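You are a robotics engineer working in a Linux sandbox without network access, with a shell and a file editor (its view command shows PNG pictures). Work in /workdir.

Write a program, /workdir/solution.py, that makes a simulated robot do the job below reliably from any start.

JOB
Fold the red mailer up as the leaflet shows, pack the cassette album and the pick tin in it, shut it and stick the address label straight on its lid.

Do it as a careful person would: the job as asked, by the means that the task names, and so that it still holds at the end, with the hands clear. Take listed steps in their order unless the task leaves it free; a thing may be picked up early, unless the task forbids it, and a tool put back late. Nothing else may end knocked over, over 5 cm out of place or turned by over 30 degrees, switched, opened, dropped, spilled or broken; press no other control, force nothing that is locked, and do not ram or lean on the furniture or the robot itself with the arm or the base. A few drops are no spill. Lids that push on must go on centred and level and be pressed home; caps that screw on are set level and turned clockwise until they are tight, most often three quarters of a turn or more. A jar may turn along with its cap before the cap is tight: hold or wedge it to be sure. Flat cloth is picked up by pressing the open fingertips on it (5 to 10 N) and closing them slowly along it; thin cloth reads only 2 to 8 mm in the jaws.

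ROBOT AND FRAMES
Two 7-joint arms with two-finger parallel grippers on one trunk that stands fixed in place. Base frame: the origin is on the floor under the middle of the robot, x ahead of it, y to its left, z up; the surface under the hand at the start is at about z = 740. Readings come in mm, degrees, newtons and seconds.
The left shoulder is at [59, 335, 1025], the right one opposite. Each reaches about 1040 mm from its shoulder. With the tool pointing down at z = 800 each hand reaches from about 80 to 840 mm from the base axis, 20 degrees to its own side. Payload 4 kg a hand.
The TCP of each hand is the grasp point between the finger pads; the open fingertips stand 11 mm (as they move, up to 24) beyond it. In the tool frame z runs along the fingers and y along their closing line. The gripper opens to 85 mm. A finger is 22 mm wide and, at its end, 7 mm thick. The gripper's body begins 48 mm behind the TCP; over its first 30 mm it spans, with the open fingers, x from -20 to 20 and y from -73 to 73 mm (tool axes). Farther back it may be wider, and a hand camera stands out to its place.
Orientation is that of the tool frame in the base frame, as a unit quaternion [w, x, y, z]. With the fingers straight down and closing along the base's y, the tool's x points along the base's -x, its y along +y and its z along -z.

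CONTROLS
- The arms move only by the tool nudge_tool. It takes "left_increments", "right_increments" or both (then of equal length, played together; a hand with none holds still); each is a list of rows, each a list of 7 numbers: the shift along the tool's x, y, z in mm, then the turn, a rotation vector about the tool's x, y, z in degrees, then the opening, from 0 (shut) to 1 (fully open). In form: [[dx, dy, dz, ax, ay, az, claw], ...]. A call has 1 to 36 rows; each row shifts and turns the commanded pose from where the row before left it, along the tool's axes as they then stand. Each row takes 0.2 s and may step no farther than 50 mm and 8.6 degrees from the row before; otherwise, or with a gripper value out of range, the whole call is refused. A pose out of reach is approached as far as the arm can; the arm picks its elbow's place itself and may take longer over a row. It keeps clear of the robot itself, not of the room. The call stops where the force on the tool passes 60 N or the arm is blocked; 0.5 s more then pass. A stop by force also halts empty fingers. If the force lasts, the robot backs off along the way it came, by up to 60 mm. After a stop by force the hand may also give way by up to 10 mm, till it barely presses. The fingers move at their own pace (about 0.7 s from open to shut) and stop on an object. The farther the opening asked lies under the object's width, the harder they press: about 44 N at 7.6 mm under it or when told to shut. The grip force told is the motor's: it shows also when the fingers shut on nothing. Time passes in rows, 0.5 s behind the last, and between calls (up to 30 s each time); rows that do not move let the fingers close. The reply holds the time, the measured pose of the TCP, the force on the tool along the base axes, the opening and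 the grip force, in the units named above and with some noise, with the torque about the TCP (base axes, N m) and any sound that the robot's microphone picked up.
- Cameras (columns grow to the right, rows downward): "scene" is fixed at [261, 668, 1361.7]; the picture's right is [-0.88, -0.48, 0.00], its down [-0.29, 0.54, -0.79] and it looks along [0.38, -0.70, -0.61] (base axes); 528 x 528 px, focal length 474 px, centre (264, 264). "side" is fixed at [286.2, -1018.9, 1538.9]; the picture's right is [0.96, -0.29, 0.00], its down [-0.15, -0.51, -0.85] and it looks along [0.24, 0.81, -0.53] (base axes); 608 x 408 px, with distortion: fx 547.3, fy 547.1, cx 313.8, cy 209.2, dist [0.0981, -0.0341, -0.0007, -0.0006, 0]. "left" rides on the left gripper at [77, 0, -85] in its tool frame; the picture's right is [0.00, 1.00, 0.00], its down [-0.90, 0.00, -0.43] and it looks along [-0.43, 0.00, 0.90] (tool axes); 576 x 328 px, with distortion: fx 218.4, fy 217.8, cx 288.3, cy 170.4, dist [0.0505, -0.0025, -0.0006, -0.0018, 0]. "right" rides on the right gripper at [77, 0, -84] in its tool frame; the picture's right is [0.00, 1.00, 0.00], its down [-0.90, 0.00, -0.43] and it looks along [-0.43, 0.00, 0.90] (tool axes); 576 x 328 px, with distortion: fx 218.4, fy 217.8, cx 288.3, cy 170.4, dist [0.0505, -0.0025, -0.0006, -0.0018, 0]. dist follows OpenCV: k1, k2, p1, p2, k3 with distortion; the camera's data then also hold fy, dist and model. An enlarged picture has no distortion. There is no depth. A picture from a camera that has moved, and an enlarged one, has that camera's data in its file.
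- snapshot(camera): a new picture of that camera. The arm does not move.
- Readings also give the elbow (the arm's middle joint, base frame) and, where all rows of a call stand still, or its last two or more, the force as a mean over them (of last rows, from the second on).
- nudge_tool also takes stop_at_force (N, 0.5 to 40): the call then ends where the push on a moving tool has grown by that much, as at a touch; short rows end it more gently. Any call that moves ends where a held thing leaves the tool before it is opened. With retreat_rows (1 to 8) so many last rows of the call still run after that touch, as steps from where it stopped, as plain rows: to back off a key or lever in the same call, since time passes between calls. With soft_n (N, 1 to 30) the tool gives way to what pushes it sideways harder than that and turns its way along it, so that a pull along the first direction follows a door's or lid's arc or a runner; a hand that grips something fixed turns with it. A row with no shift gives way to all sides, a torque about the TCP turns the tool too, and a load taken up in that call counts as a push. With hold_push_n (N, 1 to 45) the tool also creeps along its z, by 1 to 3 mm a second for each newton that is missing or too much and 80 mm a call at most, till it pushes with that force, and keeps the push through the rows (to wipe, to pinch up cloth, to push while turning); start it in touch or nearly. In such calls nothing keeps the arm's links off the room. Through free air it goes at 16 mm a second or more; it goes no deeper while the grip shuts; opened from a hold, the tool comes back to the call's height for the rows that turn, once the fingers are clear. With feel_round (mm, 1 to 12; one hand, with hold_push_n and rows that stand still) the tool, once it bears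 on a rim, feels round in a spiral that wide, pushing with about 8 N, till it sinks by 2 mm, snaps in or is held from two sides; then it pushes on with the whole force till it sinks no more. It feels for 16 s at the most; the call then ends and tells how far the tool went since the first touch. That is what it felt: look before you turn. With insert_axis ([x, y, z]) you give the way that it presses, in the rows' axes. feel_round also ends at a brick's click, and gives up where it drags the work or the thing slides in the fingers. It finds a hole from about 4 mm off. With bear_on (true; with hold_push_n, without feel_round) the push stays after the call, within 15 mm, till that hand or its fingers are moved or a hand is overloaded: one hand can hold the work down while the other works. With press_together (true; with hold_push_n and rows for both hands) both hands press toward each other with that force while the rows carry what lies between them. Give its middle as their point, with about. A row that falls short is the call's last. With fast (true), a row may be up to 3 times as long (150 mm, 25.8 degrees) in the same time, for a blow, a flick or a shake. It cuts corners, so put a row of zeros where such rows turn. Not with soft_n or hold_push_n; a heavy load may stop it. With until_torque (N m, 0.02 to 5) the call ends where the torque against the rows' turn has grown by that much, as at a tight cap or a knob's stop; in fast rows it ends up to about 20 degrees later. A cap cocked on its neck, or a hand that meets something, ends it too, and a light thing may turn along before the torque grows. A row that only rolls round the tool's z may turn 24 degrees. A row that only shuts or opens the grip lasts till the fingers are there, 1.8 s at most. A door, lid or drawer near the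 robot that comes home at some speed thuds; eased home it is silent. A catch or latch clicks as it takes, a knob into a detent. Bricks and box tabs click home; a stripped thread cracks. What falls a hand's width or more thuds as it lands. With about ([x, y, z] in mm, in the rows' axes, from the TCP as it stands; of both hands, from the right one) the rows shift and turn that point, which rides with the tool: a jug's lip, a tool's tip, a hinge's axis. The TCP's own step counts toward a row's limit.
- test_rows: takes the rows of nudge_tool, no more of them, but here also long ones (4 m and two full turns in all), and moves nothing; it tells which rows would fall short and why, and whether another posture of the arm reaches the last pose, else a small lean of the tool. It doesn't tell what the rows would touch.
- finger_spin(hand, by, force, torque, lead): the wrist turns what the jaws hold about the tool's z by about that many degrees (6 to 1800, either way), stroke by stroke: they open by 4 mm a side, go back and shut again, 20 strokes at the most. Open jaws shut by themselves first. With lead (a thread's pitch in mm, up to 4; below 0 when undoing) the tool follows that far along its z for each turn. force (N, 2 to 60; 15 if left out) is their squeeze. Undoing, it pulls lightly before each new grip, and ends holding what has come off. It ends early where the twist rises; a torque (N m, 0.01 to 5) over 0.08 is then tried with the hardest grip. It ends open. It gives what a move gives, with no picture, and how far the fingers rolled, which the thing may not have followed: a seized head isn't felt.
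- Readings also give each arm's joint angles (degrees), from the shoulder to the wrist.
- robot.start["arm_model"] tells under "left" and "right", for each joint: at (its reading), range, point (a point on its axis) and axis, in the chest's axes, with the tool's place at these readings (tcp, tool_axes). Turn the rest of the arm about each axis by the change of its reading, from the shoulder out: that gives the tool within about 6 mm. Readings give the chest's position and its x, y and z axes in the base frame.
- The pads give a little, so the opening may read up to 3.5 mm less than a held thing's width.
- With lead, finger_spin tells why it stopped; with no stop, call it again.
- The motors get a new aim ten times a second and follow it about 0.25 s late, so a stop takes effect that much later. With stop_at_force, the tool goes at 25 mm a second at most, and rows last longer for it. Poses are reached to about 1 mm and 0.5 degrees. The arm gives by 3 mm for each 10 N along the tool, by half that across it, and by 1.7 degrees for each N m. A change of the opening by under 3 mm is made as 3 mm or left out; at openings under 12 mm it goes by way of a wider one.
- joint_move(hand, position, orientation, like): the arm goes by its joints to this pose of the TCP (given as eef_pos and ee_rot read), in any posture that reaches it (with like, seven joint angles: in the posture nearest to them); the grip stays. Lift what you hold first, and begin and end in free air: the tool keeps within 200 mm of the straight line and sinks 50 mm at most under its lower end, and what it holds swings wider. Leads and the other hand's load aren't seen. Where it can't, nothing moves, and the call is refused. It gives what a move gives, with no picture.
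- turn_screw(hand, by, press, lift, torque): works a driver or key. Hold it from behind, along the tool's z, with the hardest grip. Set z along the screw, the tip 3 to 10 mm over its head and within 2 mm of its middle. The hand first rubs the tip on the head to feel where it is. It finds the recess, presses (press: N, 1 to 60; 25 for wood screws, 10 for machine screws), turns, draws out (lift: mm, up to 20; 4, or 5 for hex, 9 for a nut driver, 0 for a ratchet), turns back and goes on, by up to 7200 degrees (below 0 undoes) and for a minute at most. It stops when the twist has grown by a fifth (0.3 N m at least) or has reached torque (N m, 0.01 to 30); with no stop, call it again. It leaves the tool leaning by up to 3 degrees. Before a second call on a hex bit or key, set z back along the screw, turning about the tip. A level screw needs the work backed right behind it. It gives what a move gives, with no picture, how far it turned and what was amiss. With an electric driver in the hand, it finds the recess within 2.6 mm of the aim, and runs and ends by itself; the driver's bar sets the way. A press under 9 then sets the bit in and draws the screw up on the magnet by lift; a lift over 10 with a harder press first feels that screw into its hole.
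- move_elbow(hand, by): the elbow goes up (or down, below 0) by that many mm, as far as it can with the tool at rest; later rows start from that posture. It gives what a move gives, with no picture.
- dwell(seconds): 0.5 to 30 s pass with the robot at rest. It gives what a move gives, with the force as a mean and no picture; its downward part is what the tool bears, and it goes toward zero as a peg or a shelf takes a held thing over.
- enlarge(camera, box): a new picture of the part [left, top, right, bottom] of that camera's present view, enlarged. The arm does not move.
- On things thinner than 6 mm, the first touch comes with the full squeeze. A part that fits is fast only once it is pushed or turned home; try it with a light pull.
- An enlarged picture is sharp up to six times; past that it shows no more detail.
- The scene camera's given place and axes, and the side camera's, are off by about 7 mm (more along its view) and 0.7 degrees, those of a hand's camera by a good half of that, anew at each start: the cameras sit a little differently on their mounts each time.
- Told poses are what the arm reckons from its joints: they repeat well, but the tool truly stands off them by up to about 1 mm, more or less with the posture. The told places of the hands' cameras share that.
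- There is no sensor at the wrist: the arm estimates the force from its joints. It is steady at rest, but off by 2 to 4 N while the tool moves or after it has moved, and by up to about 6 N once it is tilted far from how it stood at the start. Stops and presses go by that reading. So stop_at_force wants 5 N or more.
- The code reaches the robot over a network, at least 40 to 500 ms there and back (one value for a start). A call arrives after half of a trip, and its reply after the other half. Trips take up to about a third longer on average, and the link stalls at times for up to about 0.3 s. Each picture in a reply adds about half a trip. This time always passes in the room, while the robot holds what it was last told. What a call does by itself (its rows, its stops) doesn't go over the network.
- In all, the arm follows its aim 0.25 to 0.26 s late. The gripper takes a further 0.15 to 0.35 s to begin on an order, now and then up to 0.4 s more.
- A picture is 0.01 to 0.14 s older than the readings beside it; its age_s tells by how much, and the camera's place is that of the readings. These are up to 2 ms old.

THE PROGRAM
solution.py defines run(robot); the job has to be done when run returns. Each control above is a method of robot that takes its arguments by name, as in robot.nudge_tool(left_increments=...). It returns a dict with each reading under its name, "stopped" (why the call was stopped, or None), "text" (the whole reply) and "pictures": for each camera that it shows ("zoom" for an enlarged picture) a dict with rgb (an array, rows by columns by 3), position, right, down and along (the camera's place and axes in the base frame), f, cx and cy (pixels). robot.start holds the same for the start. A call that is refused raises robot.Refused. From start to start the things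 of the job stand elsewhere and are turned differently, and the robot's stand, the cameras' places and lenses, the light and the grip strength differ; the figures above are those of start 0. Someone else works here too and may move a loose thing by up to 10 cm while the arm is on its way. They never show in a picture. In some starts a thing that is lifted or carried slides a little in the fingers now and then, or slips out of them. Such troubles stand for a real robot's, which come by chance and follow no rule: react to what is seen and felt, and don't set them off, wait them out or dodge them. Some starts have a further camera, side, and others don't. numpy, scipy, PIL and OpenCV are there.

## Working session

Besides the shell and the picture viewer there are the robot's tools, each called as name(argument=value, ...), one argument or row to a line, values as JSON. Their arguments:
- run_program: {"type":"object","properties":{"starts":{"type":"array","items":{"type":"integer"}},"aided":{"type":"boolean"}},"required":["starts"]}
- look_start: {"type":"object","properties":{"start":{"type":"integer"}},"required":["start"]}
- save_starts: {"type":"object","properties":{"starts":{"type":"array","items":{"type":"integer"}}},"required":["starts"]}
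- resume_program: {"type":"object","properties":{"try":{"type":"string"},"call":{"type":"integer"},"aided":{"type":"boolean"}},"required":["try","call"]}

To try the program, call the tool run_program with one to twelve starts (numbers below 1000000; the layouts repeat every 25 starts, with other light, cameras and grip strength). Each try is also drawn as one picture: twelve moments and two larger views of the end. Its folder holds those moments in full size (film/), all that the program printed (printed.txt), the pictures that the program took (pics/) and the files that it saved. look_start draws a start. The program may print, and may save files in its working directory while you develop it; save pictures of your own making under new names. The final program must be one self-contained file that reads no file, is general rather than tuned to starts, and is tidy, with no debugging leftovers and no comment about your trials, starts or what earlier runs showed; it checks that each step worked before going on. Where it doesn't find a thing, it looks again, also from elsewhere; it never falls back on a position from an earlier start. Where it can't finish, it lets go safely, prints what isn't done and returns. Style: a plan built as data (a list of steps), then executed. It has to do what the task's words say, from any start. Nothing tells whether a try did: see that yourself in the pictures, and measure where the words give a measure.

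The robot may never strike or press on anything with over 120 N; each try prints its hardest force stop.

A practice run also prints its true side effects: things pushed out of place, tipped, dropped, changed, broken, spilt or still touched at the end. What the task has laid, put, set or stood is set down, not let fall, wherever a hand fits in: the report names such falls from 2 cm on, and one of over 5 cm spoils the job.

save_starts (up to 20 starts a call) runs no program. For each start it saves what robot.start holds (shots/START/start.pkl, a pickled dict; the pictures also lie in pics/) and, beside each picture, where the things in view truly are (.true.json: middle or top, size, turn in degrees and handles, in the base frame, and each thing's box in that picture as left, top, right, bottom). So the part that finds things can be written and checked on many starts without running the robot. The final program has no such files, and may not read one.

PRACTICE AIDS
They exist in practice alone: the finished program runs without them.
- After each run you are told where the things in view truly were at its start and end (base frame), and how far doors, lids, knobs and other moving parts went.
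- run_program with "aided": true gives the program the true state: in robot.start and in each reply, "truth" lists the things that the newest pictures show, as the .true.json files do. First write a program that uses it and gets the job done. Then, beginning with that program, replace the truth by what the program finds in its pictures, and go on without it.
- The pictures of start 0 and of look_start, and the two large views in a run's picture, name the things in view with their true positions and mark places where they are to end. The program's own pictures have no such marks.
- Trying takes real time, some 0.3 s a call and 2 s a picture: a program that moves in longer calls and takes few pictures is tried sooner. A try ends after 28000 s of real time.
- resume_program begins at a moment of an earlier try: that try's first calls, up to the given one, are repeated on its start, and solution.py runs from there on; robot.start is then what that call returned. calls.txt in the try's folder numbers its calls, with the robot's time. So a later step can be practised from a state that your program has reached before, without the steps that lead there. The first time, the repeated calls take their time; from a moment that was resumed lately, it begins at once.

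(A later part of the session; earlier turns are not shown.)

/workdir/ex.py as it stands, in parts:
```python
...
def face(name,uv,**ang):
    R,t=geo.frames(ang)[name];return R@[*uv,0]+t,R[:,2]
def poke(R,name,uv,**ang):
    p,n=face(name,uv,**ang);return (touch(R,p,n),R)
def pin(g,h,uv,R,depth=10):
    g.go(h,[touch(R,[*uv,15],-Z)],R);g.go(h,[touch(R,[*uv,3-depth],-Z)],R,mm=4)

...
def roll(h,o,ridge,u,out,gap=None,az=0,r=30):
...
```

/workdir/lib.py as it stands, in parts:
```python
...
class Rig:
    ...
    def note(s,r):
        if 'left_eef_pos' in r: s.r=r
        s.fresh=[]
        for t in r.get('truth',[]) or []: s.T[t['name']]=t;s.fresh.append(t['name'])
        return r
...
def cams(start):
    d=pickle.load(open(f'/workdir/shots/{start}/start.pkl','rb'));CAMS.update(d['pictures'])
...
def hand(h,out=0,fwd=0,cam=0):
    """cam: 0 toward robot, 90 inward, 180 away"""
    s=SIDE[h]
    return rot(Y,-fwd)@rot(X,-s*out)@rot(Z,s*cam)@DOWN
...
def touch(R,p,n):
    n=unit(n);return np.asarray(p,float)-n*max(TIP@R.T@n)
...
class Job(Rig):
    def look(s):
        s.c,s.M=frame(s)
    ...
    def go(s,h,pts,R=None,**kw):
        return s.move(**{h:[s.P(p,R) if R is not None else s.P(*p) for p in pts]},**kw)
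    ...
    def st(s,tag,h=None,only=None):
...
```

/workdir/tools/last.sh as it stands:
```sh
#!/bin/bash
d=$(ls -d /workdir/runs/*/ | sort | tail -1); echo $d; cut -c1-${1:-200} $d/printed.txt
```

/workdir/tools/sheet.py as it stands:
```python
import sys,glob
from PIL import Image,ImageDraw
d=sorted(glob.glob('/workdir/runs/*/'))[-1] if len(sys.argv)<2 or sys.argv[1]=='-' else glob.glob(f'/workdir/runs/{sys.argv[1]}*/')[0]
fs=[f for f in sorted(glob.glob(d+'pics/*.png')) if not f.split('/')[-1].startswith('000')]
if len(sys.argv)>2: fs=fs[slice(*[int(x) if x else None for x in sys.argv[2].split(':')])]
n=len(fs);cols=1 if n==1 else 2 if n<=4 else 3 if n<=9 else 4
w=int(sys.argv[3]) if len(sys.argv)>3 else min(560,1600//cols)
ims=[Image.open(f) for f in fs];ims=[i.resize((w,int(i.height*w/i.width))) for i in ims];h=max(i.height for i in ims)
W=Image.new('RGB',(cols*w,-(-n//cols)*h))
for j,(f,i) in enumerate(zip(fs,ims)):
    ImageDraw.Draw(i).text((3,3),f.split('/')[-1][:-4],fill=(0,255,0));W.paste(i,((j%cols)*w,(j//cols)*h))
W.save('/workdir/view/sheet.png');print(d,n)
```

View /workdir/view/sheet.png

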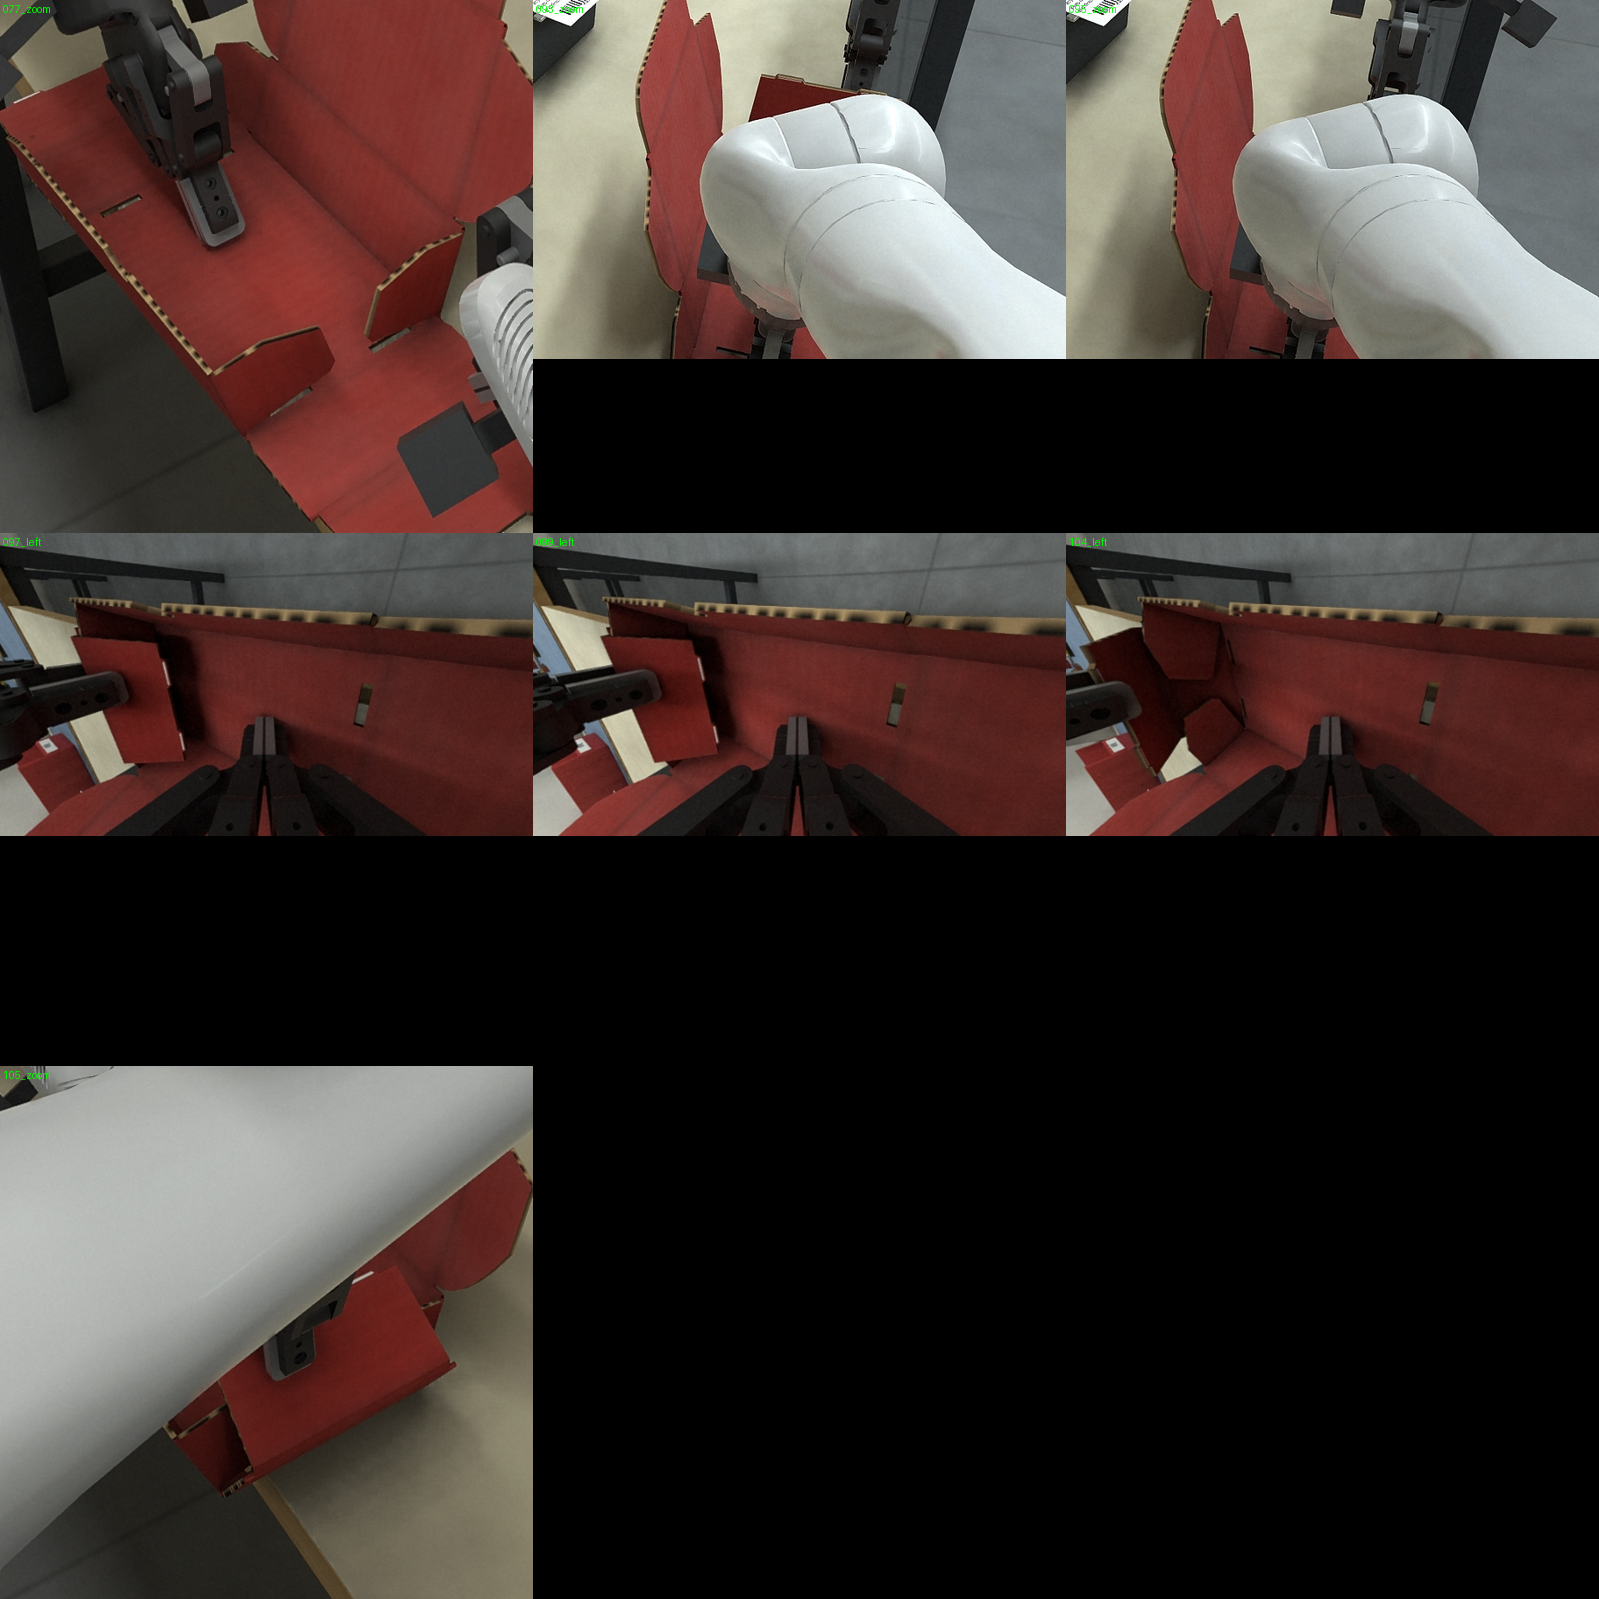

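View /workdir/view/maps.png

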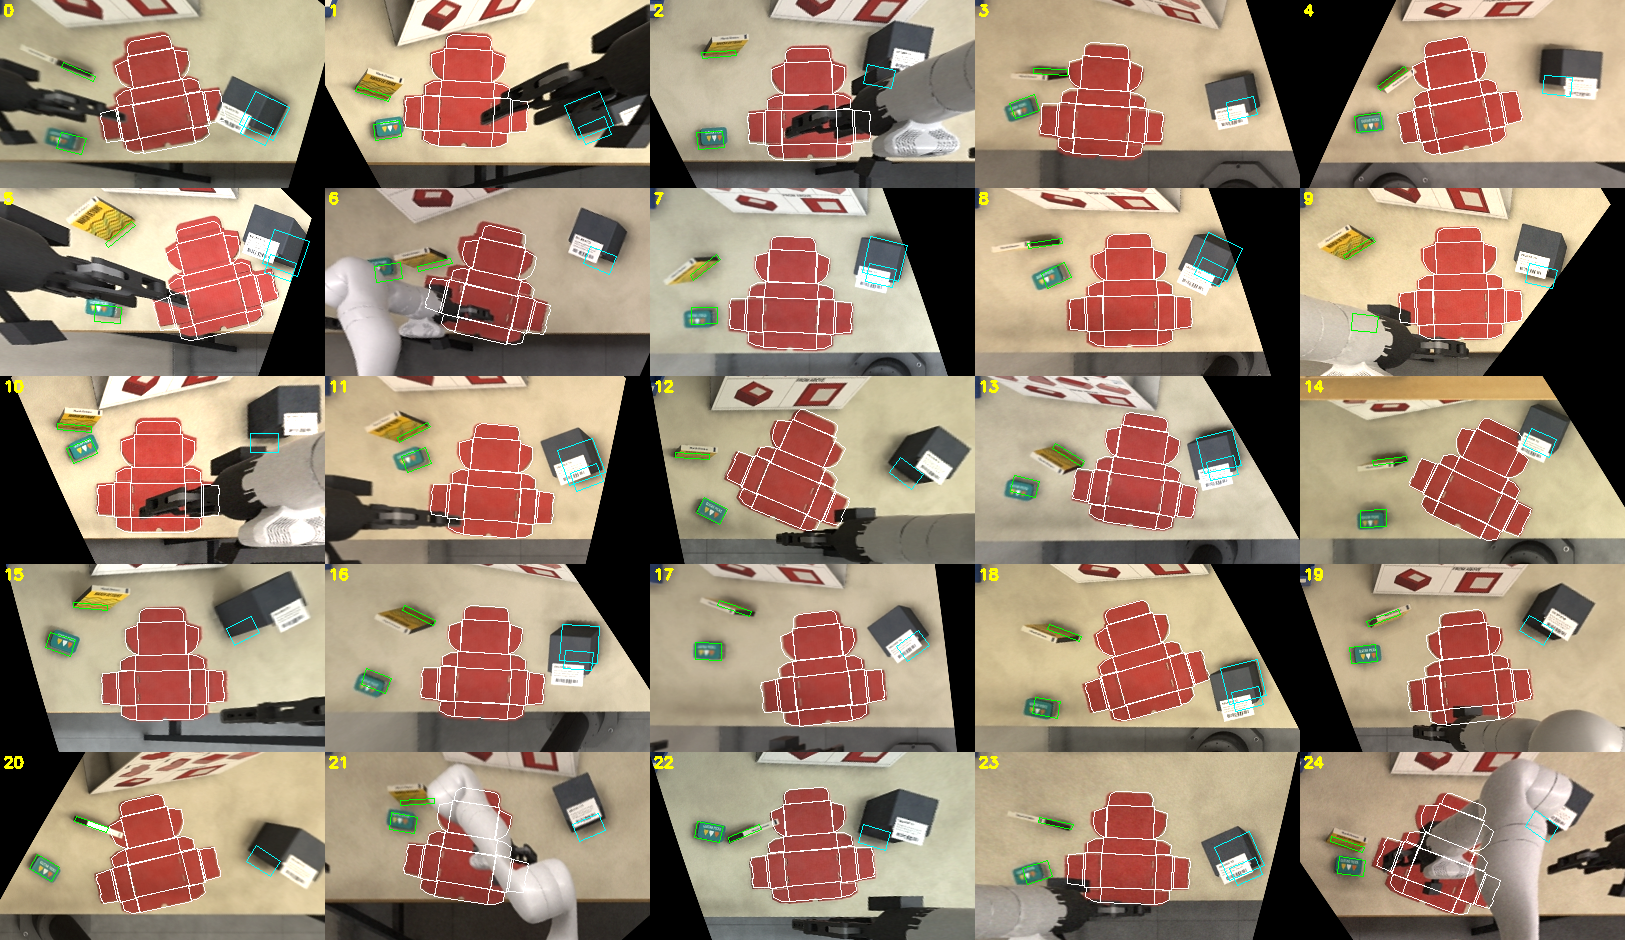

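```bash
cd /workdir && cat > solution.py <<'E'
import sys;sys.path[:0]=['/workdir','/workdir/tools']
from ex import *
def run(robot):
    g=Job(robot);cams(22);g.note(robot.snapshot(camera='left'));g.look()
    RL=hand('left',35);h='right';u=-8
    g.go(h,[([u,-100,110],hand(h),40),([u,-125,100],hand(h,38),40)])
    pin(g,'left',(10,25),RL,14);g.st('pin','left');g.look()
    B=[roll(h,o,rd,u,out,gp,r=34) for o,rd,out,gp in((54,85,38,44),(65,90,38,44),(75,92,38,None),(84,95,38,None),(87,105,32,None),(88,120,24,None),(88,135,16,None),(89,150,9,None),(89,165,3,None),(90,175,0,None))]
    for p in B: print(p[0],round(p[2],1),end='; ')
    print()
    for i in (slice(0,2),slice(2,4),slice(4,5),slice(5,6),slice(6,7),slice(7,8),slice(8,9)):
        g.go(h,B[i],mm=5,deg=3);g.st('B%d'%(i.stop-1),h)
    g.note(robot.snapshot(camera='left'))
    R=hand(h)
    g.go(h,[([u,-82,12],R,18)],mm=3);g.st('deep',h);print(g.r['right_finger_gap'],g.r['right_finger_force'])
    g.go(h,[([u,-85.2,12],R,6)]*4);g.st('pinch',h);print(g.r['right_finger_gap'],g.r['right_finger_force'],[l for l in g.r['text'].split('\n') if not l.startswith(('left','right','chest'))])
    g.note(robot.snapshot(camera='left'))
    g.go(h,[([u,-85.2,12],R,30)]*4);g.st('open',h)
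    g.go(h,[([u,-85.2,100],R,30)]);g.st('out',h)
    g.note(robot.snapshot(camera='left'));g.st('end')
E
```

```text
(no output)
```

resume_program(
  try="runs/023_start22",
  call=77,
  aided=true,
)

```text
start 22: the program ran to its end; ended at 272 s after 18 calls; force stops 0; side effects: order box is still touched; picture: runs/024_start22/film.png
truly, at the start (base frame, mm): red mailer middle [633.0, 1.0, 741.0], turned -85.0 degrees; cassette album middle [741.0, 218.0, 774.0], turned -69.0 degrees; red mailer inside top [637.0, 2.0, 743.0], turned -85.0 degrees; pick tin middle [746.0, 333.0, 750.0], turned -102.0 degrees; address label middle [728.0, -198.0, 816.0], turned -106.0 degrees; red mailer left inner wall middle [619.0, 172.0, 741.0], turned to 0.0 degrees (shut 90.0, open 0.0); red mailer left front ear middle [546.0, 103.0, 741.0], turned to -0.0 degrees (shut 90.0, open 0.0); red mailer left wall top middle [621.0, 144.0, 741.0], turned to 0.0 degrees (shut 90.0, open 0.0); red mailer left outer wall middle [624.0, 115.0, 741.0], turned to -0.0 degrees (shut 90.0, open 0.0); red mailer left back ear middle [702.0, 116.0, 741.0], turned to 0.0 degrees (shut 90.0, open 0.0); red mailer right front ear middle [565.0, -113.0, 741.0], turned to -0.0 degrees (shut 90.0, open 0.0); red mailer front wall middle [555.0, -5.0, 741.0], turned to 0.0 degrees (shut 90.0, open 0.0); red mailer right wall top middle [646.0, -141.0, 741.0], turned to 0.0 degrees (shut 90.0, open 0.0); red mailer right outer wall middle [643.0, -112.0, 741.0], turned to -0.0 degrees (shut 90.0, open 0.0); red mailer right inner wall middle [648.0, -169.0, 741.0], turned to 0.0 degrees (shut 90.0, open 0.0); red mailer left lid wing middle [783.0, 110.0, 741.0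], turned to 0.0 degrees (shut 90.0, open 0.0)
truly, at the end (base frame, mm): red mailer middle [510.0, -10.0, 741.0], turned -89.0 degrees; cassette album middle [741.0, 218.0, 774.0], turned -69.0 degrees; red mailer inside top [514.0, -10.0, 743.0], turned -89.0 degrees; pick tin middle [746.0, 333.0, 750.0], turned -102.0 degrees; address label middle [728.0, -198.0, 816.0], turned -106.0 degrees; red mailer right inner wall middle [512.0, -109.0, 803.0], turned to 64.6 degrees (shut 90.0, open 0.0); red mailer back wall middle [571.0, -9.0, 766.0], turned to 72.7 degrees (shut 90.0, open 0.0); red mailer left outer wall middle [507.0, 104.0, 742.0], turned to 0.7 degrees (shut 90.0, open 0.0); red mailer left back ear middle [569.0, 99.0, 765.0], turned to 0.0 degrees (shut 90.0, open 0.0); red mailer front wall middle [448.0, -12.0, 766.0], turned to 72.8 degrees (shut 90.0, open 0.0); red mailer right wall top middle [512.0, -129.0, 786.0], turned to 27.8 degrees (shut 90.0, open 0.0); red mailer left front ear middle [446.0, 97.0, 765.0], turned to -0.2 degrees (shut 90.0, open 0.0); red mailer right lid wing middle [597.0, -104.0, 841.0], turned to 1.4 degrees (shut 90.0, open 0.0); red mailer right front ear middle [473.0, -98.0, 772.0], turned to 85.9 degrees (shut 90.0, open 0.0); red mailer left wall top middle [507.0, 132.0, 742.0], turned to 0.0 degrees (shut 90.0, open 0.0); red mailer right back ear middle [550.0, -97.0, 772.0], turned to 83.9 degrees (shut 90.0, open 0.0)
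truly, parts that move: red mailer left inner wall turns from 90 (shut) to 0 (open) degrees: 0 at the start, 0 to 0 on the way, -0 at the end; red mailer left front ear turns from 90 (shut) to 0 (open) degrees: -0 at the start, -0.2 to -0 on the way, -0.2 at the end; red mailer left wall top turns from 90 (shut) to 0 (open) degrees: 0 at the start, 0 to 0 on the way, 0 at the end; red mailer left outer wall turns from 90 (shut) to 0 (open) degrees: -0 at the start, -0 to 0.7 on the way, 0.7 at the end; red mailer left back ear turns from 90 (shut) to 0 (open) degrees: 0 at the start, 0 to 0 on the way, 0 at the end; red mailer right front ear turns from 90 (shut) to 0 (open) degrees: -0 at the start, -0 to 117 on the way, 85.9 at the end; red mailer front wall turns from 90 (shut) to 0 (open) degrees: 0 at the start, 0 to 76.3 on the way, 72.8 at the end; red mailer right wall top turns from 90 (shut) to 0 (open) degrees: 0 at the start, 0 to 56.1 on the way, 27.8 at the end
249 pin box[510, -3, 741] 1 0 | BW=70 FW=70 RFE=86 RIW=60 RLW=1 ROW=54 RWT=28 | l[10.3 25.1  3.7] F[-2.7  6.6 22.7] e11  
[  -8.  -110.5   59.4] 44; [ -8.  -94.8  55.9] 44; [ -8.  -82.7  51.8] 43.8; [ -8.  -74.2  44.4] 47.7; [ -8.  -71.9  38.7] 45.8; [ -8.  -72.4  32.8] 40.4; [ -8.  -74.6  28.1] 33.7; [ -8.  -77.3  23.5] 26.4; [ -8.  -81.2  20.3] 18.2; [ -8.  -83.8  18.6] 12.5; 
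252 B1 box[510, -3, 741] 1 0 | BW=70 FW=70 RBE=84 RFE=86 RIW=64 RLW=1 ROW=63 RWT=29 | r[ -8.5 -94.5  56.4] F[-0.5 -1.2  1. ] e1  
254 B3 box[510, -3, 741] 1 0 | BW=70 FW=70 RBE=86 RFE=86 RIW=66 RLW=1 ROW=82 RWT=30 | r[ -8.5 -74.8  45.3] F[-2.  -3.   4.5] e1  
256 B4 box[510, -3, 741] 1 0 | BW=70 FW=70 RBE=88 RFE=88 RIW=72 ROW=85 RWT=34 | r[ -8.5 -72.1  39.4] F[-1.8 -2.6  1.5] e1  
258 B5 box[510, -3, 741] 1 0 | BW=70 FW=70 RBE=89 RFE=89 RIW=81 ROW=88 RWT=37 | r[ -8.1 -72.   33.9] F[-1.  -1.4  1.9] e1  
[260.7] stopped stop=stopped in row 3 (right hand): the held thing left the tool; the commanded pose is now the measured one
    l [519.6  36.1 764.5] err [ 0.3  0.  11.6] ang 0.6 F [1.  3.  3.9] gap 0.0 q [-23  76 -69 100  62  34 118]
    r [503.2 -83.8 791.5] err [-0.2  0.3  0.9] ang 0.1 F [-0.3  1.1  1.5] gap 34.9 q [-17  66 -69  99  61  52 111]
    TEXT ['stopped in row 3 (right hand): the held thing left the tool; the commanded pose is now the measured one']
261 B6 box[510, -3, 741] 1 0 | BW=70 FW=70 RBE=89 RFE=89 RIW=95 ROW=88 RWT=36 | r[ -8.2 -74.3  29.1] F[-0.3  1.1  1.5] e0 stopped in row 3 (right hand): the held thing left the tool; the commanded pose is now the measured one 
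262 B7 box[511, -3, 741] 1 0 | BW=70 FW=70 RBE=89 RFE=89 RIW=104 ROW=89 RWT=33 | r[ -8.1 -75.9  28.9] F[-3.2 -1.2  9.1] e5  
263 B8 box[511, -3, 741] 1 0 | BW=71 FW=71 RBE=89 RFE=89 RIW=108 ROW=89 RWT=32 | r[ -8.  -76.2  29.3] F[-3.6  2.1 14.4] e9  
266 deep box[511, -3, 741] 1 0 | BW=71 FW=71 RBE=89 RFE=89 RIW=109 ROW=89 RWT=32 | r[ -7.9 -76.6  29.5] F[-6.1 -1.5 31.9] e18  
28.8 24.7
267 pinch box[511, -3, 741] 1 0 | BW=72 FW=72 RBE=89 RFE=89 RIW=110 ROW=89 RWT=32 | r[ -7.9 -76.8  29.3] F[-5.2  4.1 29.9] e18  
28.8 24.4 ['time_s: 267.4']
270 open box[510, -4, 741] 1 0 | BW=73 FW=73 RBE=89 RFE=89 RIW=109 ROW=89 RWT=33 | r[ -6.7 -76.1  23.6] F[-0.9  7.3 17.6] e14  
271 out box[510, -10, 741] 1 0 | BW=73 FW=73 LOW=1 RBE=84 RFE=86 RIW=65 RLW=1 RWT=28 | r[ -7.4 -84.7 100.2] F[ 0.4 -0.3 -1.3] e1  
271 end box[510, -10, 741] 1 0 | BW=73 FW=73 LOW=1 RBE=84 RFE=86 RIW=65 RLW=1 RWT=28 |
```

```bash
cd /workdir && python3 tools/sheet.py - -3: 780
```

```text
/workdir/runs/024_start22/ 3
```

View /workdir/view/sheet.png

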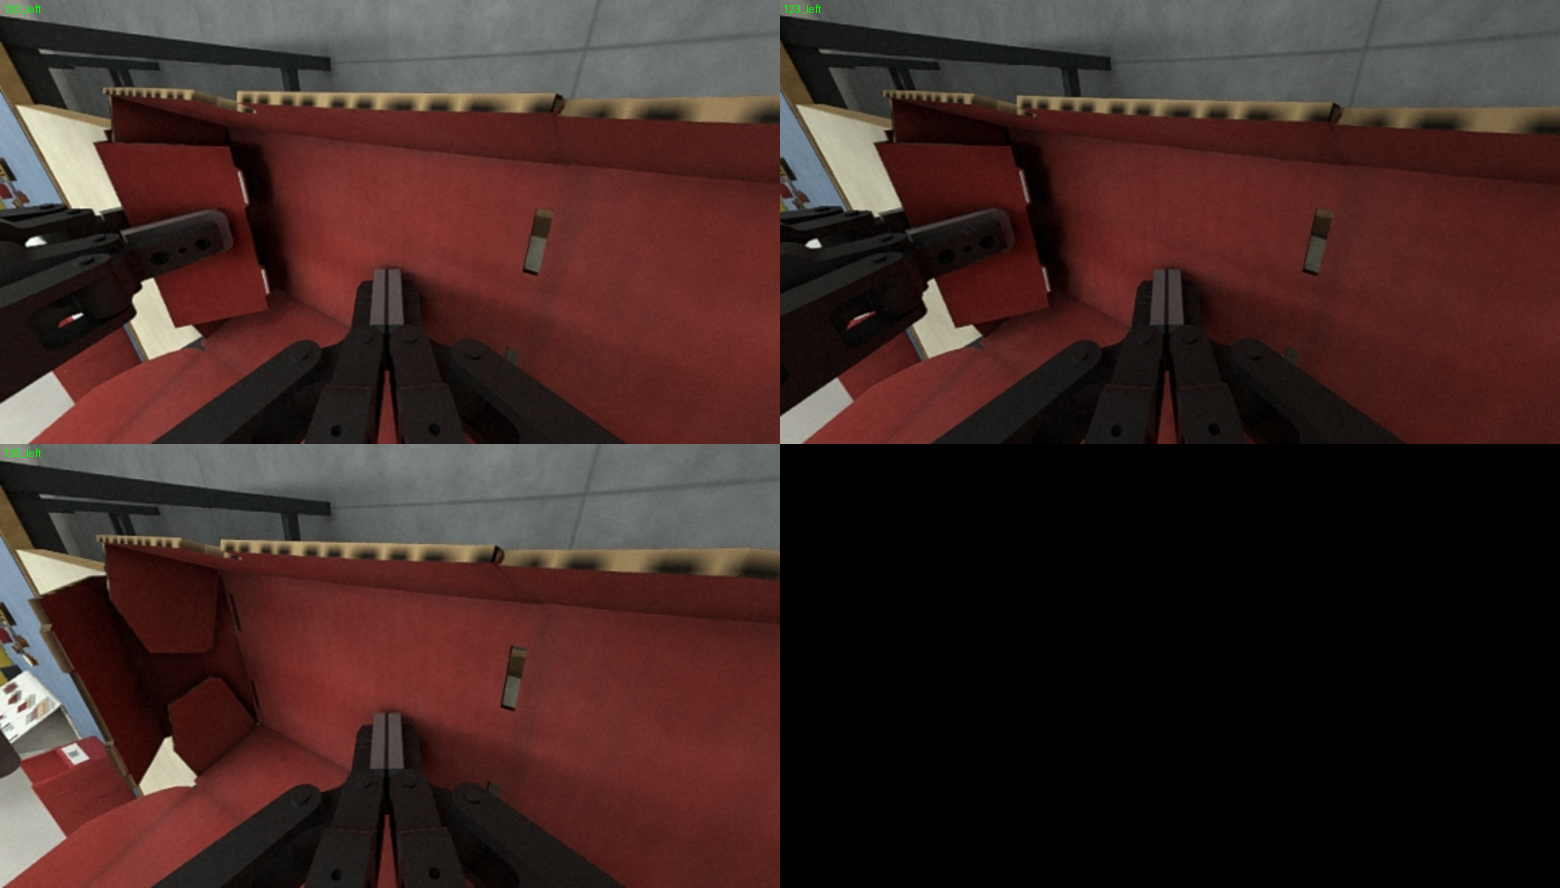

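```bash
cd /workdir && cat runs/022_start22/solution.py; cut -c1-220 runs/022_start22/printed.txt; cat runs/021_start22/solution.py; cut -c1-220 runs/021_start22/printed.txt; sed -n 30,42p runs/022_start22/calls.txt
```

```text
import sys;sys.path[:0]=['/workdir','/workdir/tools']
from ex import *
def run(robot):
    g=Job(robot);cams(22);g.look()
    RL=hand('left',35)
    RR=hand('right',0,25)
    def wall(a):
        if a>=65: return poke(RR,'FW',(-54-35,-30),FW=a)
        return (face('FW',(-104,-30),FW=a)[0]+RR@[11,0,18],RR)
    path=[([-125,-30,90],RR),([-125,-30,-22],RR)]+[wall(a) for a in range(0,151,10)]
    begin(g,'right',path)
    pin(g,'left',(0,25),RL,14);g.st('pin','left');g.look()
    g.go('right',path[1:2]);g.go('right',path[2:11],mm=8);g.st('80',['left','right'])
    g.go('right',path[11:-1],mm=8);g.st('140',['left','right'])
    g.go('right',path[-1:],mm=8);g.st('150',['left','right'])
    g.note(robot.dwell(seconds=30))
    g.go('right',[wall(a) for a in range(130,49,-20)]+[([-110,-60,80],RR)]);g.st('off');g.look()
    RE=hand('right',40)
    fe=lambda a:poke(RE,'RFE',(-76,-117),FW=80,RFE=a)
    be=lambda a:poke(RE,'RBE',(76,-117),BW=80,RBE=a)
    begin(g,'right',[([-100,-140,80],RE),fe(-30),fe(140),be(-30),be(140)])
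    g.go('right',[[-100,-125,30]],RE)
    g.go('right',[fe(a) for a in range(-30,151,10)],mm=8);g.st('ear',['right'])
    g.zoom('scene',g.c+[0,-40,30],130)
    g.note(robot.dwell(seconds=10))
    g.go('right',[fe(a) for a in range(120,39,-20)]);g.st('off',['right'])
    g.go('right',[[-30,-165,30],[95,-165,30]],RE)
    g.go('right',[be(a) for a in range(-30,151,10)],mm=8);g.st('ear',['right'])
    g.zoom('scene',g.c+[0,-40,30],130)
    g.note(robot.dwell(seconds=10))
    g.go('right',[be(a) for a in range(120,39,-20)]);g.st('off',['right'])
    g.go('right',[[20,-170,60]],RE)
    g.zoom('scene',g.c+[0,-40,30],130);g.st('end')
   posture right 19 [11, 52, -73, 122, 85, 72, 53] [12, 50, -71, 122, 84, 70, 53]
106 pin box[511, 0, 741] 2 0 | BW=76 L=1 LLW=6 | l[ 1.7 25.1  3.8] F[-5.   5.3 20.8] e11  
112 80 box[515, -1, 741] 4 0 | BW=75 FW=70 L=1 LLW=6 | l[ 4.4 23.8  3.8] F[-0.6  2.3 19.1] e11 r[-73.9 -30.5  32.4] F[-3.2 -1.  -4.2] e2  
114 140 box[515, -1, 741] 4 0 | BW=75 FW=132 L=1 LLW=6 | l[ 4.5 23.8  3.8] F[-0.5  2.  19. ] e11 r[-31.3 -28.8  29.2] F[-3.4  0.   2.5] e3  
115 150 box[515, -1, 741] 4 0 | BW=75 FW=139 L=1 LFE=-7 LLW=6 RFE=-7 | l[ 4.5 23.8  3.8] F[-0.1  2.  18.9] e11 r[-27.  -28.8  25.3] F[-7.5 -2.5  6.4] e5  
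149 off box[516, -1, 741] 4 0 | BW=75 FW=84 L=1 LLW=6 |  
   posture right 26 [-49, 79, -87, 117, 59, 48, 127] [-49, 79, -86, 117, 58, 48, 128]
160 ear box[515, -1, 741] 4 0 | BW=75 FW=78 RFE=146 | r[-31.  -63.5  28.4] F[-0.4 -2.6  1.2] e1  
173 off box[515, -1, 741] 4 0 | BW=75 FW=76 RFE=86 | r[ -48.2 -118.1   24.9] F[ 0.3 -0.5  1.7] e0  
182 ear box[516, -1, 741] 4 0 | BW=71 FW=76 RBE=142 RFE=86 RLW=1 | r[ 30.8 -63.1  28.5] F[-2.1 -2.4  3. ] e1  
195 off box[516, -1, 741] 4 0 | BW=70 FW=76 RBE=84 RFE=86 RLW=1 | r[  47.5 -117.6   25.3] F[-0.1 -0.4  2.5] e1  
196 end box[516, -1, 741] 4 0 | BW=70 FW=76 RBE=84 RLW=1 |  
import sys;sys.path[:0]=['/workdir','/workdir/tools']
from ex import *
def run(robot):
    g=Job(robot);cams(22);g.look();g.c[:2]=[515,0];g.M=rot(Z,1)
    g.go('right',[touch(hand('right',0,50),[3,10,-10],-Z)],hand('right',0,50))
    path=lambda th:fork(0,th,-20-20*(th-90)/60,10-10*(th-90)/60,5)
    g.go('left',[path(a) for a in range(95,141,5)],mm=15,deg=5);g.st('140',['left','right'])
    g.go('left',[path(a) for a in range(145,156,5)],mm=15,deg=5);g.st('155',['left','right']);g.q('left')
    g.note(robot.dwell(seconds=30));g.st('held',['left'])
    g.go('left',[fork(0,a,-10,0,6) for a in range(130,79,-10)])
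    g.go('left',[fork(0,82,-10,0,40)]*3+[fork(0,82,-10,0,40,60)]);g.st('off',['left'])
    g.look()
    RL=hand('left',35)
    RR=hand('right',0,45)
    g.move(left=[g.P([0,150,130],hand('left',60,0,90)),g.P([-5,100,110],RL)],right=[g.P([-20,-10,40],RR),g.P([-130,-30,30],RR)]);g.q('left')
    pin(g,'left',(0,25),RL,13);g.st('pin','left');g.look()
    def wall(a):
        if a>=45: return poke(RR,'FW',(-54-36,-30),FW=a)
        return (face("FW",(-104,-30),FW=a)[0]+RR@[11,0,18],RR)
    print(wall(44.9)[0],wall(45)[0])
    g.go('right',[([-130,-30,-35],RR),wall(-15)])
    g.go('right',[wall(a) for a in range(-10,141,10)],mm=8);g.st('140',['left','right'])
    g.go('right',[wall(a) for a in (145,150)],mm=8);g.st('150',['left','right'])
    g.note(robot.dwell(seconds=30))
    g.go('right',[wall(a) for a in range(130,49,-20)]);g.st('off');g.look()
    RE=hand('right',40)
    g.go('right',[([-115,-100,40],RR),([-100,-125,30],RE)]);g.q('right')
    g.go('right',[poke(RE,'RFE',(-76,-117),FW=82,RFE=a) for a in range(-30,141,10)],mm=8);g.st('ear',['right'])
    g.zoom('scene',g.c+[0,-40,30],130)
    g.note(robot.dwell(seconds=10))
    g.go('right',[poke(RE,'RFE',(-76,-117),FW=82,RFE=a) for a in range(120,39,-20)]);g.st('off',['right'])
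    g.go('right',[[-30,-165,30],[95,-165,30]],RE)
    g.go('right',[poke(RE,'RBE',(76,-117),BW=80,RBE=a) for a in range(-30,141,10)],mm=8);g.st('ear',['right'])
    g.zoom('scene',g.c+[0,-40,30],130)
    g.note(robot.dwell(seconds=10))
    g.go('right',[poke(RE,'RBE',(76,-117),BW=80,RBE=a) for a in range(120,39,-20)]);g.st('off',['right'])
    g.go('right',[[20,-170,60]],RE)
    g.zoom('scene',g.c+[0,-40,30],130)
57 140 box[511, 0, 741] 1 0 | BW=118 LLW=2 ROW=1 | l[ -2.6  89.  101. ] F[ 1.5  2.9 12.1] e6 r[ 2.1 10.8 10.5] F[-13.9  -9.8  43.8] e12  
58 155 box[511, 0, 741] 1 0 | BW=130 L=-2 | l[-21.6  88.8  87.5] F[-0.4  4.  12.5] e8 r[ 2.1 11.  10.5] F[-12.9 -10.3  43.2] e12  
   q left [-55, 119, -84, 97, 28, 46, 116]
89 held box[512, 0, 741] 1 0 | BW=132 L=-4 | l[-20.6  89.1  86.7] F[ 1.7  3.1 10.3] e7  
[91.5] stopped stop=stopped in row 5 (left hand): the held thing left the tool; the commanded pose is now the measured one
    l [534.3 113.4 849.4] err [-63.1  -1.5  -1.5] ang 32.1 F [2.7 1.4 1.3] gap 6.7 q [-50 112 -83  92  17  45 109]
    r [499.8  11.5 766.5] err [ 0.5  1.8 12.5] ang 1.2 F [-2.9 -2.6  5.8] gap 0.0 q [ 29  67 -45 116 120  82  30]
    TEXT ['stopped in row 5 (left hand): the held thing left the tool; the commanded pose is now the measured one']
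94 off box[511, 0, 741] 2 0 | BW=76 L=1 LLW=6 | l[ 80.5 148.6 112.2] F[ 2.5 -1.3  0.8] e0  
   q left [-36, 69, -82, 104, 52, 47, 123]
103 pin box[511, 0, 741] 2 0 | BW=76 L=1 LLW=6 | l[-0.7 24.1  3.9] F[-3.8  4.9 20.4] e10  
[-85.5 -30.   15.2] [-88.3 -30.   18.1]
110 140 box[514, -1, 741] 3 0 | BW=75 FW=121 L=1 LLW=6 | l[ 1.6 22.3  3.9] F[-1.2  1.8 18.1] e10 r[-27.1 -27.3  42.7] F[-3.  -0.4  5.3] e16  
112 150 box[514, -1, 741] 3 0 | BW=75 FW=126 L=1 LLW=6 | l[ 1.6 22.3  3.9] F[-1.2  2.  18.5] e10 r[-23.7 -27.1  39.4] F[-1.9 -2.   4.8] e16  
144 off box[514, -1, 741] 4 0 | BW=75 FW=75 L=1 LLW=6 |  
   q right [18, 81, -76, 145, 113, 117, 24]
152 ear box[514, -1, 741] 4 0 | BW=75 FW=75 L=1 LLW=6 | r[-36.3 -55.   75.2] F[-0.5 -3.2  0.5] e61  
165 off box[514, -2, 741] 4 0 | BW=75 FW=75 L=1 LLW=6 | r[-72.2 -95.2  81.4] F[-0.3 -0.8  0.5] e80  
173 ear box[514, -2, 741] 4 0 | BW=75 FW=75 L=1 LLW=6 | r[  1.7 -54.4 115.2] F[-0.3 -3.1  0.6] e100  
186 off box[514, -2, 741] 4 0 | BW=75 FW=75 L=1 LLW=6 | r[ -6.5 -94.6 150.7] F[-0.3 -1.1 -0.3] e149  
30 94.1 s nudge_tool
31 98.7 s nudge_tool
32 102.2 s joint_move
33 103.9 s nudge_tool
34 106.1 s nudge_tool
35 107.7 s nudge_tool
36 112.1 s nudge_tool
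37 114.1 s nudge_tool
38 115.3 s nudge_tool
39 146.2 s dwell
40 148.6 s nudge_tool
41 153.7 s joint_move
42 155.0 s nudge_tool
```

```bash
cd /workdir && cat > solution.py <<'E'
import sys;sys.path[:0]=['/workdir','/workdir/tools']
from ex import *
def run(robot):
    g=Job(robot);cams(22);g.look()
    RR=hand('right',0,25)
    def wall(a): return poke(RR,'FW',(-54-35,-30),FW=a)
    def see(tag):
        g.note(robot.snapshot(camera='right'));print(g.r['time_s'],tag,g.T['red mailer front wall']['now'],'red mailer front wall' in g.fresh)
    def cyc(top,hold):
        g.go('right',[wall(a) for a in range(60,top+1,10)],mm=12);g.st('top','right')
        for i in range(hold//30): g.note(robot.dwell(seconds=30))
        g.st('held','right')
        g.go('right',[wall(a) for a in range(130,49,-20)]);see('off %d %d'%(top,hold))
    see('now');g.note(robot.dwell(seconds=30));see('30 s later')
    g.go('right',[([-110,-30,70],RR),wall(50)])
    cyc(150,0);cyc(150,30);cyc(150,120)
    g.note(robot.dwell(seconds=30));see('30 s later')
    cyc(170,30)
    R=hand('right',30,0)
    g.go('right',[([-110,-50,80],RR),([-30,-50,80],R),([-30,-50,40],R)])
    for a in(85,80,75,70,60):
        p,n=face('FW',(-94,-50),FW=a);p=p+3*n
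        g.go('right',[touch(R,p,-n)],R,mm=4);see('rev %d'%a)
        g.go('right',[[-30,-50,40]],R,mm=6);see('   free')
E
```

```text
(no output)
```

resume_program(
  try="runs/022_start22",
  call=40,
  aided=true,
)

```text
start 22: the program ran to its end; ended at 446 s after 45 calls; force stops 0; side effects: order box is still touched; picture: runs/025_start22/film.png
truly, at the start (base frame, mm): red mailer middle [633.0, 1.0, 741.0], turned -85.0 degrees; cassette album middle [741.0, 218.0, 774.0], turned -69.0 degrees; red mailer inside top [637.0, 2.0, 743.0], turned -85.0 degrees; pick tin middle [746.0, 333.0, 750.0], turned -102.0 degrees; address label middle [728.0, -198.0, 816.0], turned -106.0 degrees; red mailer left inner wall middle [619.0, 172.0, 741.0], turned to 0.0 degrees (shut 90.0, open 0.0); red mailer left front ear middle [546.0, 103.0, 741.0], turned to -0.0 degrees (shut 90.0, open 0.0); red mailer left wall top middle [621.0, 144.0, 741.0], turned to 0.0 degrees (shut 90.0, open 0.0); red mailer left outer wall middle [624.0, 115.0, 741.0], turned to -0.0 degrees (shut 90.0, open 0.0); red mailer left back ear middle [702.0, 116.0, 741.0], turned to 0.0 degrees (shut 90.0, open 0.0); red mailer right front ear middle [565.0, -113.0, 741.0], turned to -0.0 degrees (shut 90.0, open 0.0); red mailer front wall middle [555.0, -5.0, 741.0], turned to 0.0 degrees (shut 90.0, open 0.0); red mailer right wall top middle [646.0, -141.0, 741.0], turned to 0.0 degrees (shut 90.0, open 0.0); red mailer right outer wall middle [643.0, -112.0, 741.0], turned to -0.0 degrees (shut 90.0, open 0.0); red mailer right inner wall middle [648.0, -169.0, 741.0], turned to 0.0 degrees (shut 90.0, open 0.0); red mailer left lid wing middle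 [783.0, 110.0, 741.0], turned to 0.0 degrees (shut 90.0, open 0.0)
truly, at the end (base frame, mm): red mailer middle [519.0, 0.0, 741.0], turned -84.0 degrees; cassette album middle [741.0, 218.0, 774.0], turned -69.0 degrees; red mailer inside top [523.0, 0.0, 743.0], turned -84.0 degrees; pick tin middle [746.0, 333.0, 750.0], turned -102.0 degrees; address label middle [728.0, -198.0, 816.0], turned -106.0 degrees; red mailer right front ear middle [464.0, -114.0, 762.0], turned to -16.1 degrees (shut 90.0, open 0.0); red mailer back wall middle [579.0, 7.0, 766.0], turned to 75.0 degrees (shut 90.0, open 0.0); red mailer front wall middle [457.0, -7.0, 765.0], turned to 71.2 degrees (shut 90.0, open 0.0); red mailer left outer wall middle [506.0, 113.0, 742.0], turned to 0.0 degrees (shut 90.0, open 0.0); red mailer right outer wall middle [532.0, -113.0, 742.0], turned to 0.1 degrees (shut 90.0, open 0.0); red mailer left back ear middle [567.0, 114.0, 765.0], turned to 0.0 degrees (shut 90.0, open 0.0); red mailer left front ear middle [440.0, 99.0, 762.0], turned to -16.1 degrees (shut 90.0, open 0.0); red mailer left wall top middle [503.0, 142.0, 742.0], turned to -0.0 degrees (shut 90.0, open 0.0); red mailer right wall top middle [535.0, -142.0, 742.0], turned to 0.0 degrees (shut 90.0, open 0.0); red mailer right back ear middle [591.0, -101.0, 765.0], turned to -0.1 degrees (shut 90.0, open 0.0); red mailer lid middle [599.0, 9.0, 842.0], turned to 1.0 degrees (shut 90.0, open 0.0)
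truly, parts that move: red mailer left inner wall turns from 90 (shut) to 0 (open) degrees: 0 at the start, 0 to 0 on the way, -0 at the end; red mailer left front ear turns from 90 (shut) to 0 (open) degrees: -0 at the start, -34 to -0 on the way, -16.1 at the end; red mailer left wall top turns from 90 (shut) to 0 (open) degrees: 0 at the start, 0 to 0 on the way, -0 at the end; red mailer left outer wall turns from 90 (shut) to 0 (open) degrees: -0 at the start, -0 to 0.1 on the way, 0 at the end; red mailer left back ear turns from 90 (shut) to 0 (open) degrees: 0 at the start, 0 to 0 on the way, 0 at the end; red mailer right front ear turns from 90 (shut) to 0 (open) degrees: -0 at the start, -34 to -0 on the way, -16.1 at the end; red mailer front wall turns from 90 (shut) to 0 (open) degrees: 0 at the start, -0.4 to 148.1 on the way, 71.2 at the end; red mailer right wall top turns from 90 (shut) to 0 (open) degrees: 0 at the start, 0 to 0 on the way, 0 at the end
148.6 now 83.8 True
179.8 30 s later 83.8 True
184 top box[516, -1, 741] 4 0 | BW=75 FW=142 L=1 LFE=-13 LLW=6 RFE=-13 | r[-29.  -29.9  24.8] F[-9.4 -3.4  8.9] e5  
184 held box[516, -1, 741] 4 0 | BW=75 FW=142 L=1 LFE=-13 LLW=6 RFE=-13 | r[-29.  -29.9  24.8] F[-9.4 -3.4  8.9] e5  
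186.3 off 150 0 84.2 True
190 top box[516, -1, 741] 4 0 | BW=75 FW=143 L=1 LFE=-16 LLW=6 RFE=-16 | r[-28.2 -30.2  24.4] F[-9.6 -4.3  9.5] e5  
220 held box[516, -1, 741] 4 0 | BW=75 FW=145 L=1 LFE=-25 LLW=6 RFE=-25 | r[-26.7 -30.1  23.1] F[-6.6 -3.   7.1] e3  
222.2 off 150 30 86.6 True
226 top box[516, -1, 741] 4 0 | BW=75 FW=144 L=1 LFE=-20 LLW=6 RFE=-20 | r[-27.5 -29.6  23.9] F[-7.5 -2.5  6.5] e4  
349 held box[517, -1, 741] 5 0 | BW=75 FW=145 L=1 LFE=-24 LLW=6 RFE=-24 | r[-25.9 -29.7  23.4] F[-5.2 -1.6  5.2] e3  
350.6 off 150 120 86.6 True
381.9 30 s later 86.6 True
386 top box[519, 0, 741] 6 0 | BW=75 FW=147 L=1 LFE=-28 LLW=6 RFE=-28 | r[-22.8 -29.2  21.4] F[-13.4  -5.4  19.7] e10  
417 held box[519, 0, 741] 6 0 | BW=75 FW=148 L=1 LFE=-34 LLW=6 RFE=-34 | r[-21.9 -29.   20.5] F[-10.8  -4.2  17.4] e9  
418.4 off 170 30 88.5 True
423.5 rev 85 77.5 True
425.4    free 77.5 True
427.7 rev 80 73.5 True
429.8    free 73.5 True
432.2 rev 75 70.4 True
434.4    free 71.2 True
437.0 rev 70 65.2 True
439.3    free 71.2 True
442.4 rev 60 55.9 True
445.0    free 71.2 True
```

```bash
cd /workdir && tools/last.sh | head -14
```

```text
/workdir/runs/025_start22/
148.6 now 83.8 True
179.8 30 s later 83.8 True
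184 top box[516, -1, 741] 4 0 | BW=75 FW=142 L=1 LFE=-13 LLW=6 RFE=-13 | r[-29.  -29.9  24.8] F[-9.4 -3.4  8.9] e5  
184 held box[516, -1, 741] 4 0 | BW=75 FW=142 L=1 LFE=-13 LLW=6 RFE=-13 | r[-29.  -29.9  24.8] F[-9.4 -3.4  8.9] e5  
186.3 off 150 0 84.2 True
190 top box[516, -1, 741] 4 0 | BW=75 FW=143 L=1 LFE=-16 LLW=6 RFE=-16 | r[-28.2 -30.2  24.4] F[-9.6 -4.3  9.5] e5  
220 held box[516, -1, 741] 4 0 | BW=75 FW=145 L=1 LFE=-25 LLW=6 RFE=-25 | r[-26.7 -30.1  23.1] F[-6.6 -3.   7.1] e3  
222.2 off 150 30 86.6 True
226 top box[516, -1, 741] 4 0 | BW=75 FW=144 L=1 LFE=-20 LLW=6 RFE=-20 | r[-27.5 -29.6  23.9] F[-7.5 -2.5  6.5] e4  
349 held box[517, -1, 741] 5 0 | BW=75 FW=145 L=1 LFE=-24 LLW=6 RFE=-24 | r[-25.9 -29.7  23.4] F[-5.2 -1.6  5.2] e3  
350.6 off 150 120 86.6 True
381.9 30 s later 86.6 True
386 top box[519, 0, 741] 6 0 | BW=75 FW=147 L=1 LFE=-28 LLW=6 RFE=-28 | r[-22.8 -29.2  21.4] F[-13.4  -5.4  19.7] e10  
```

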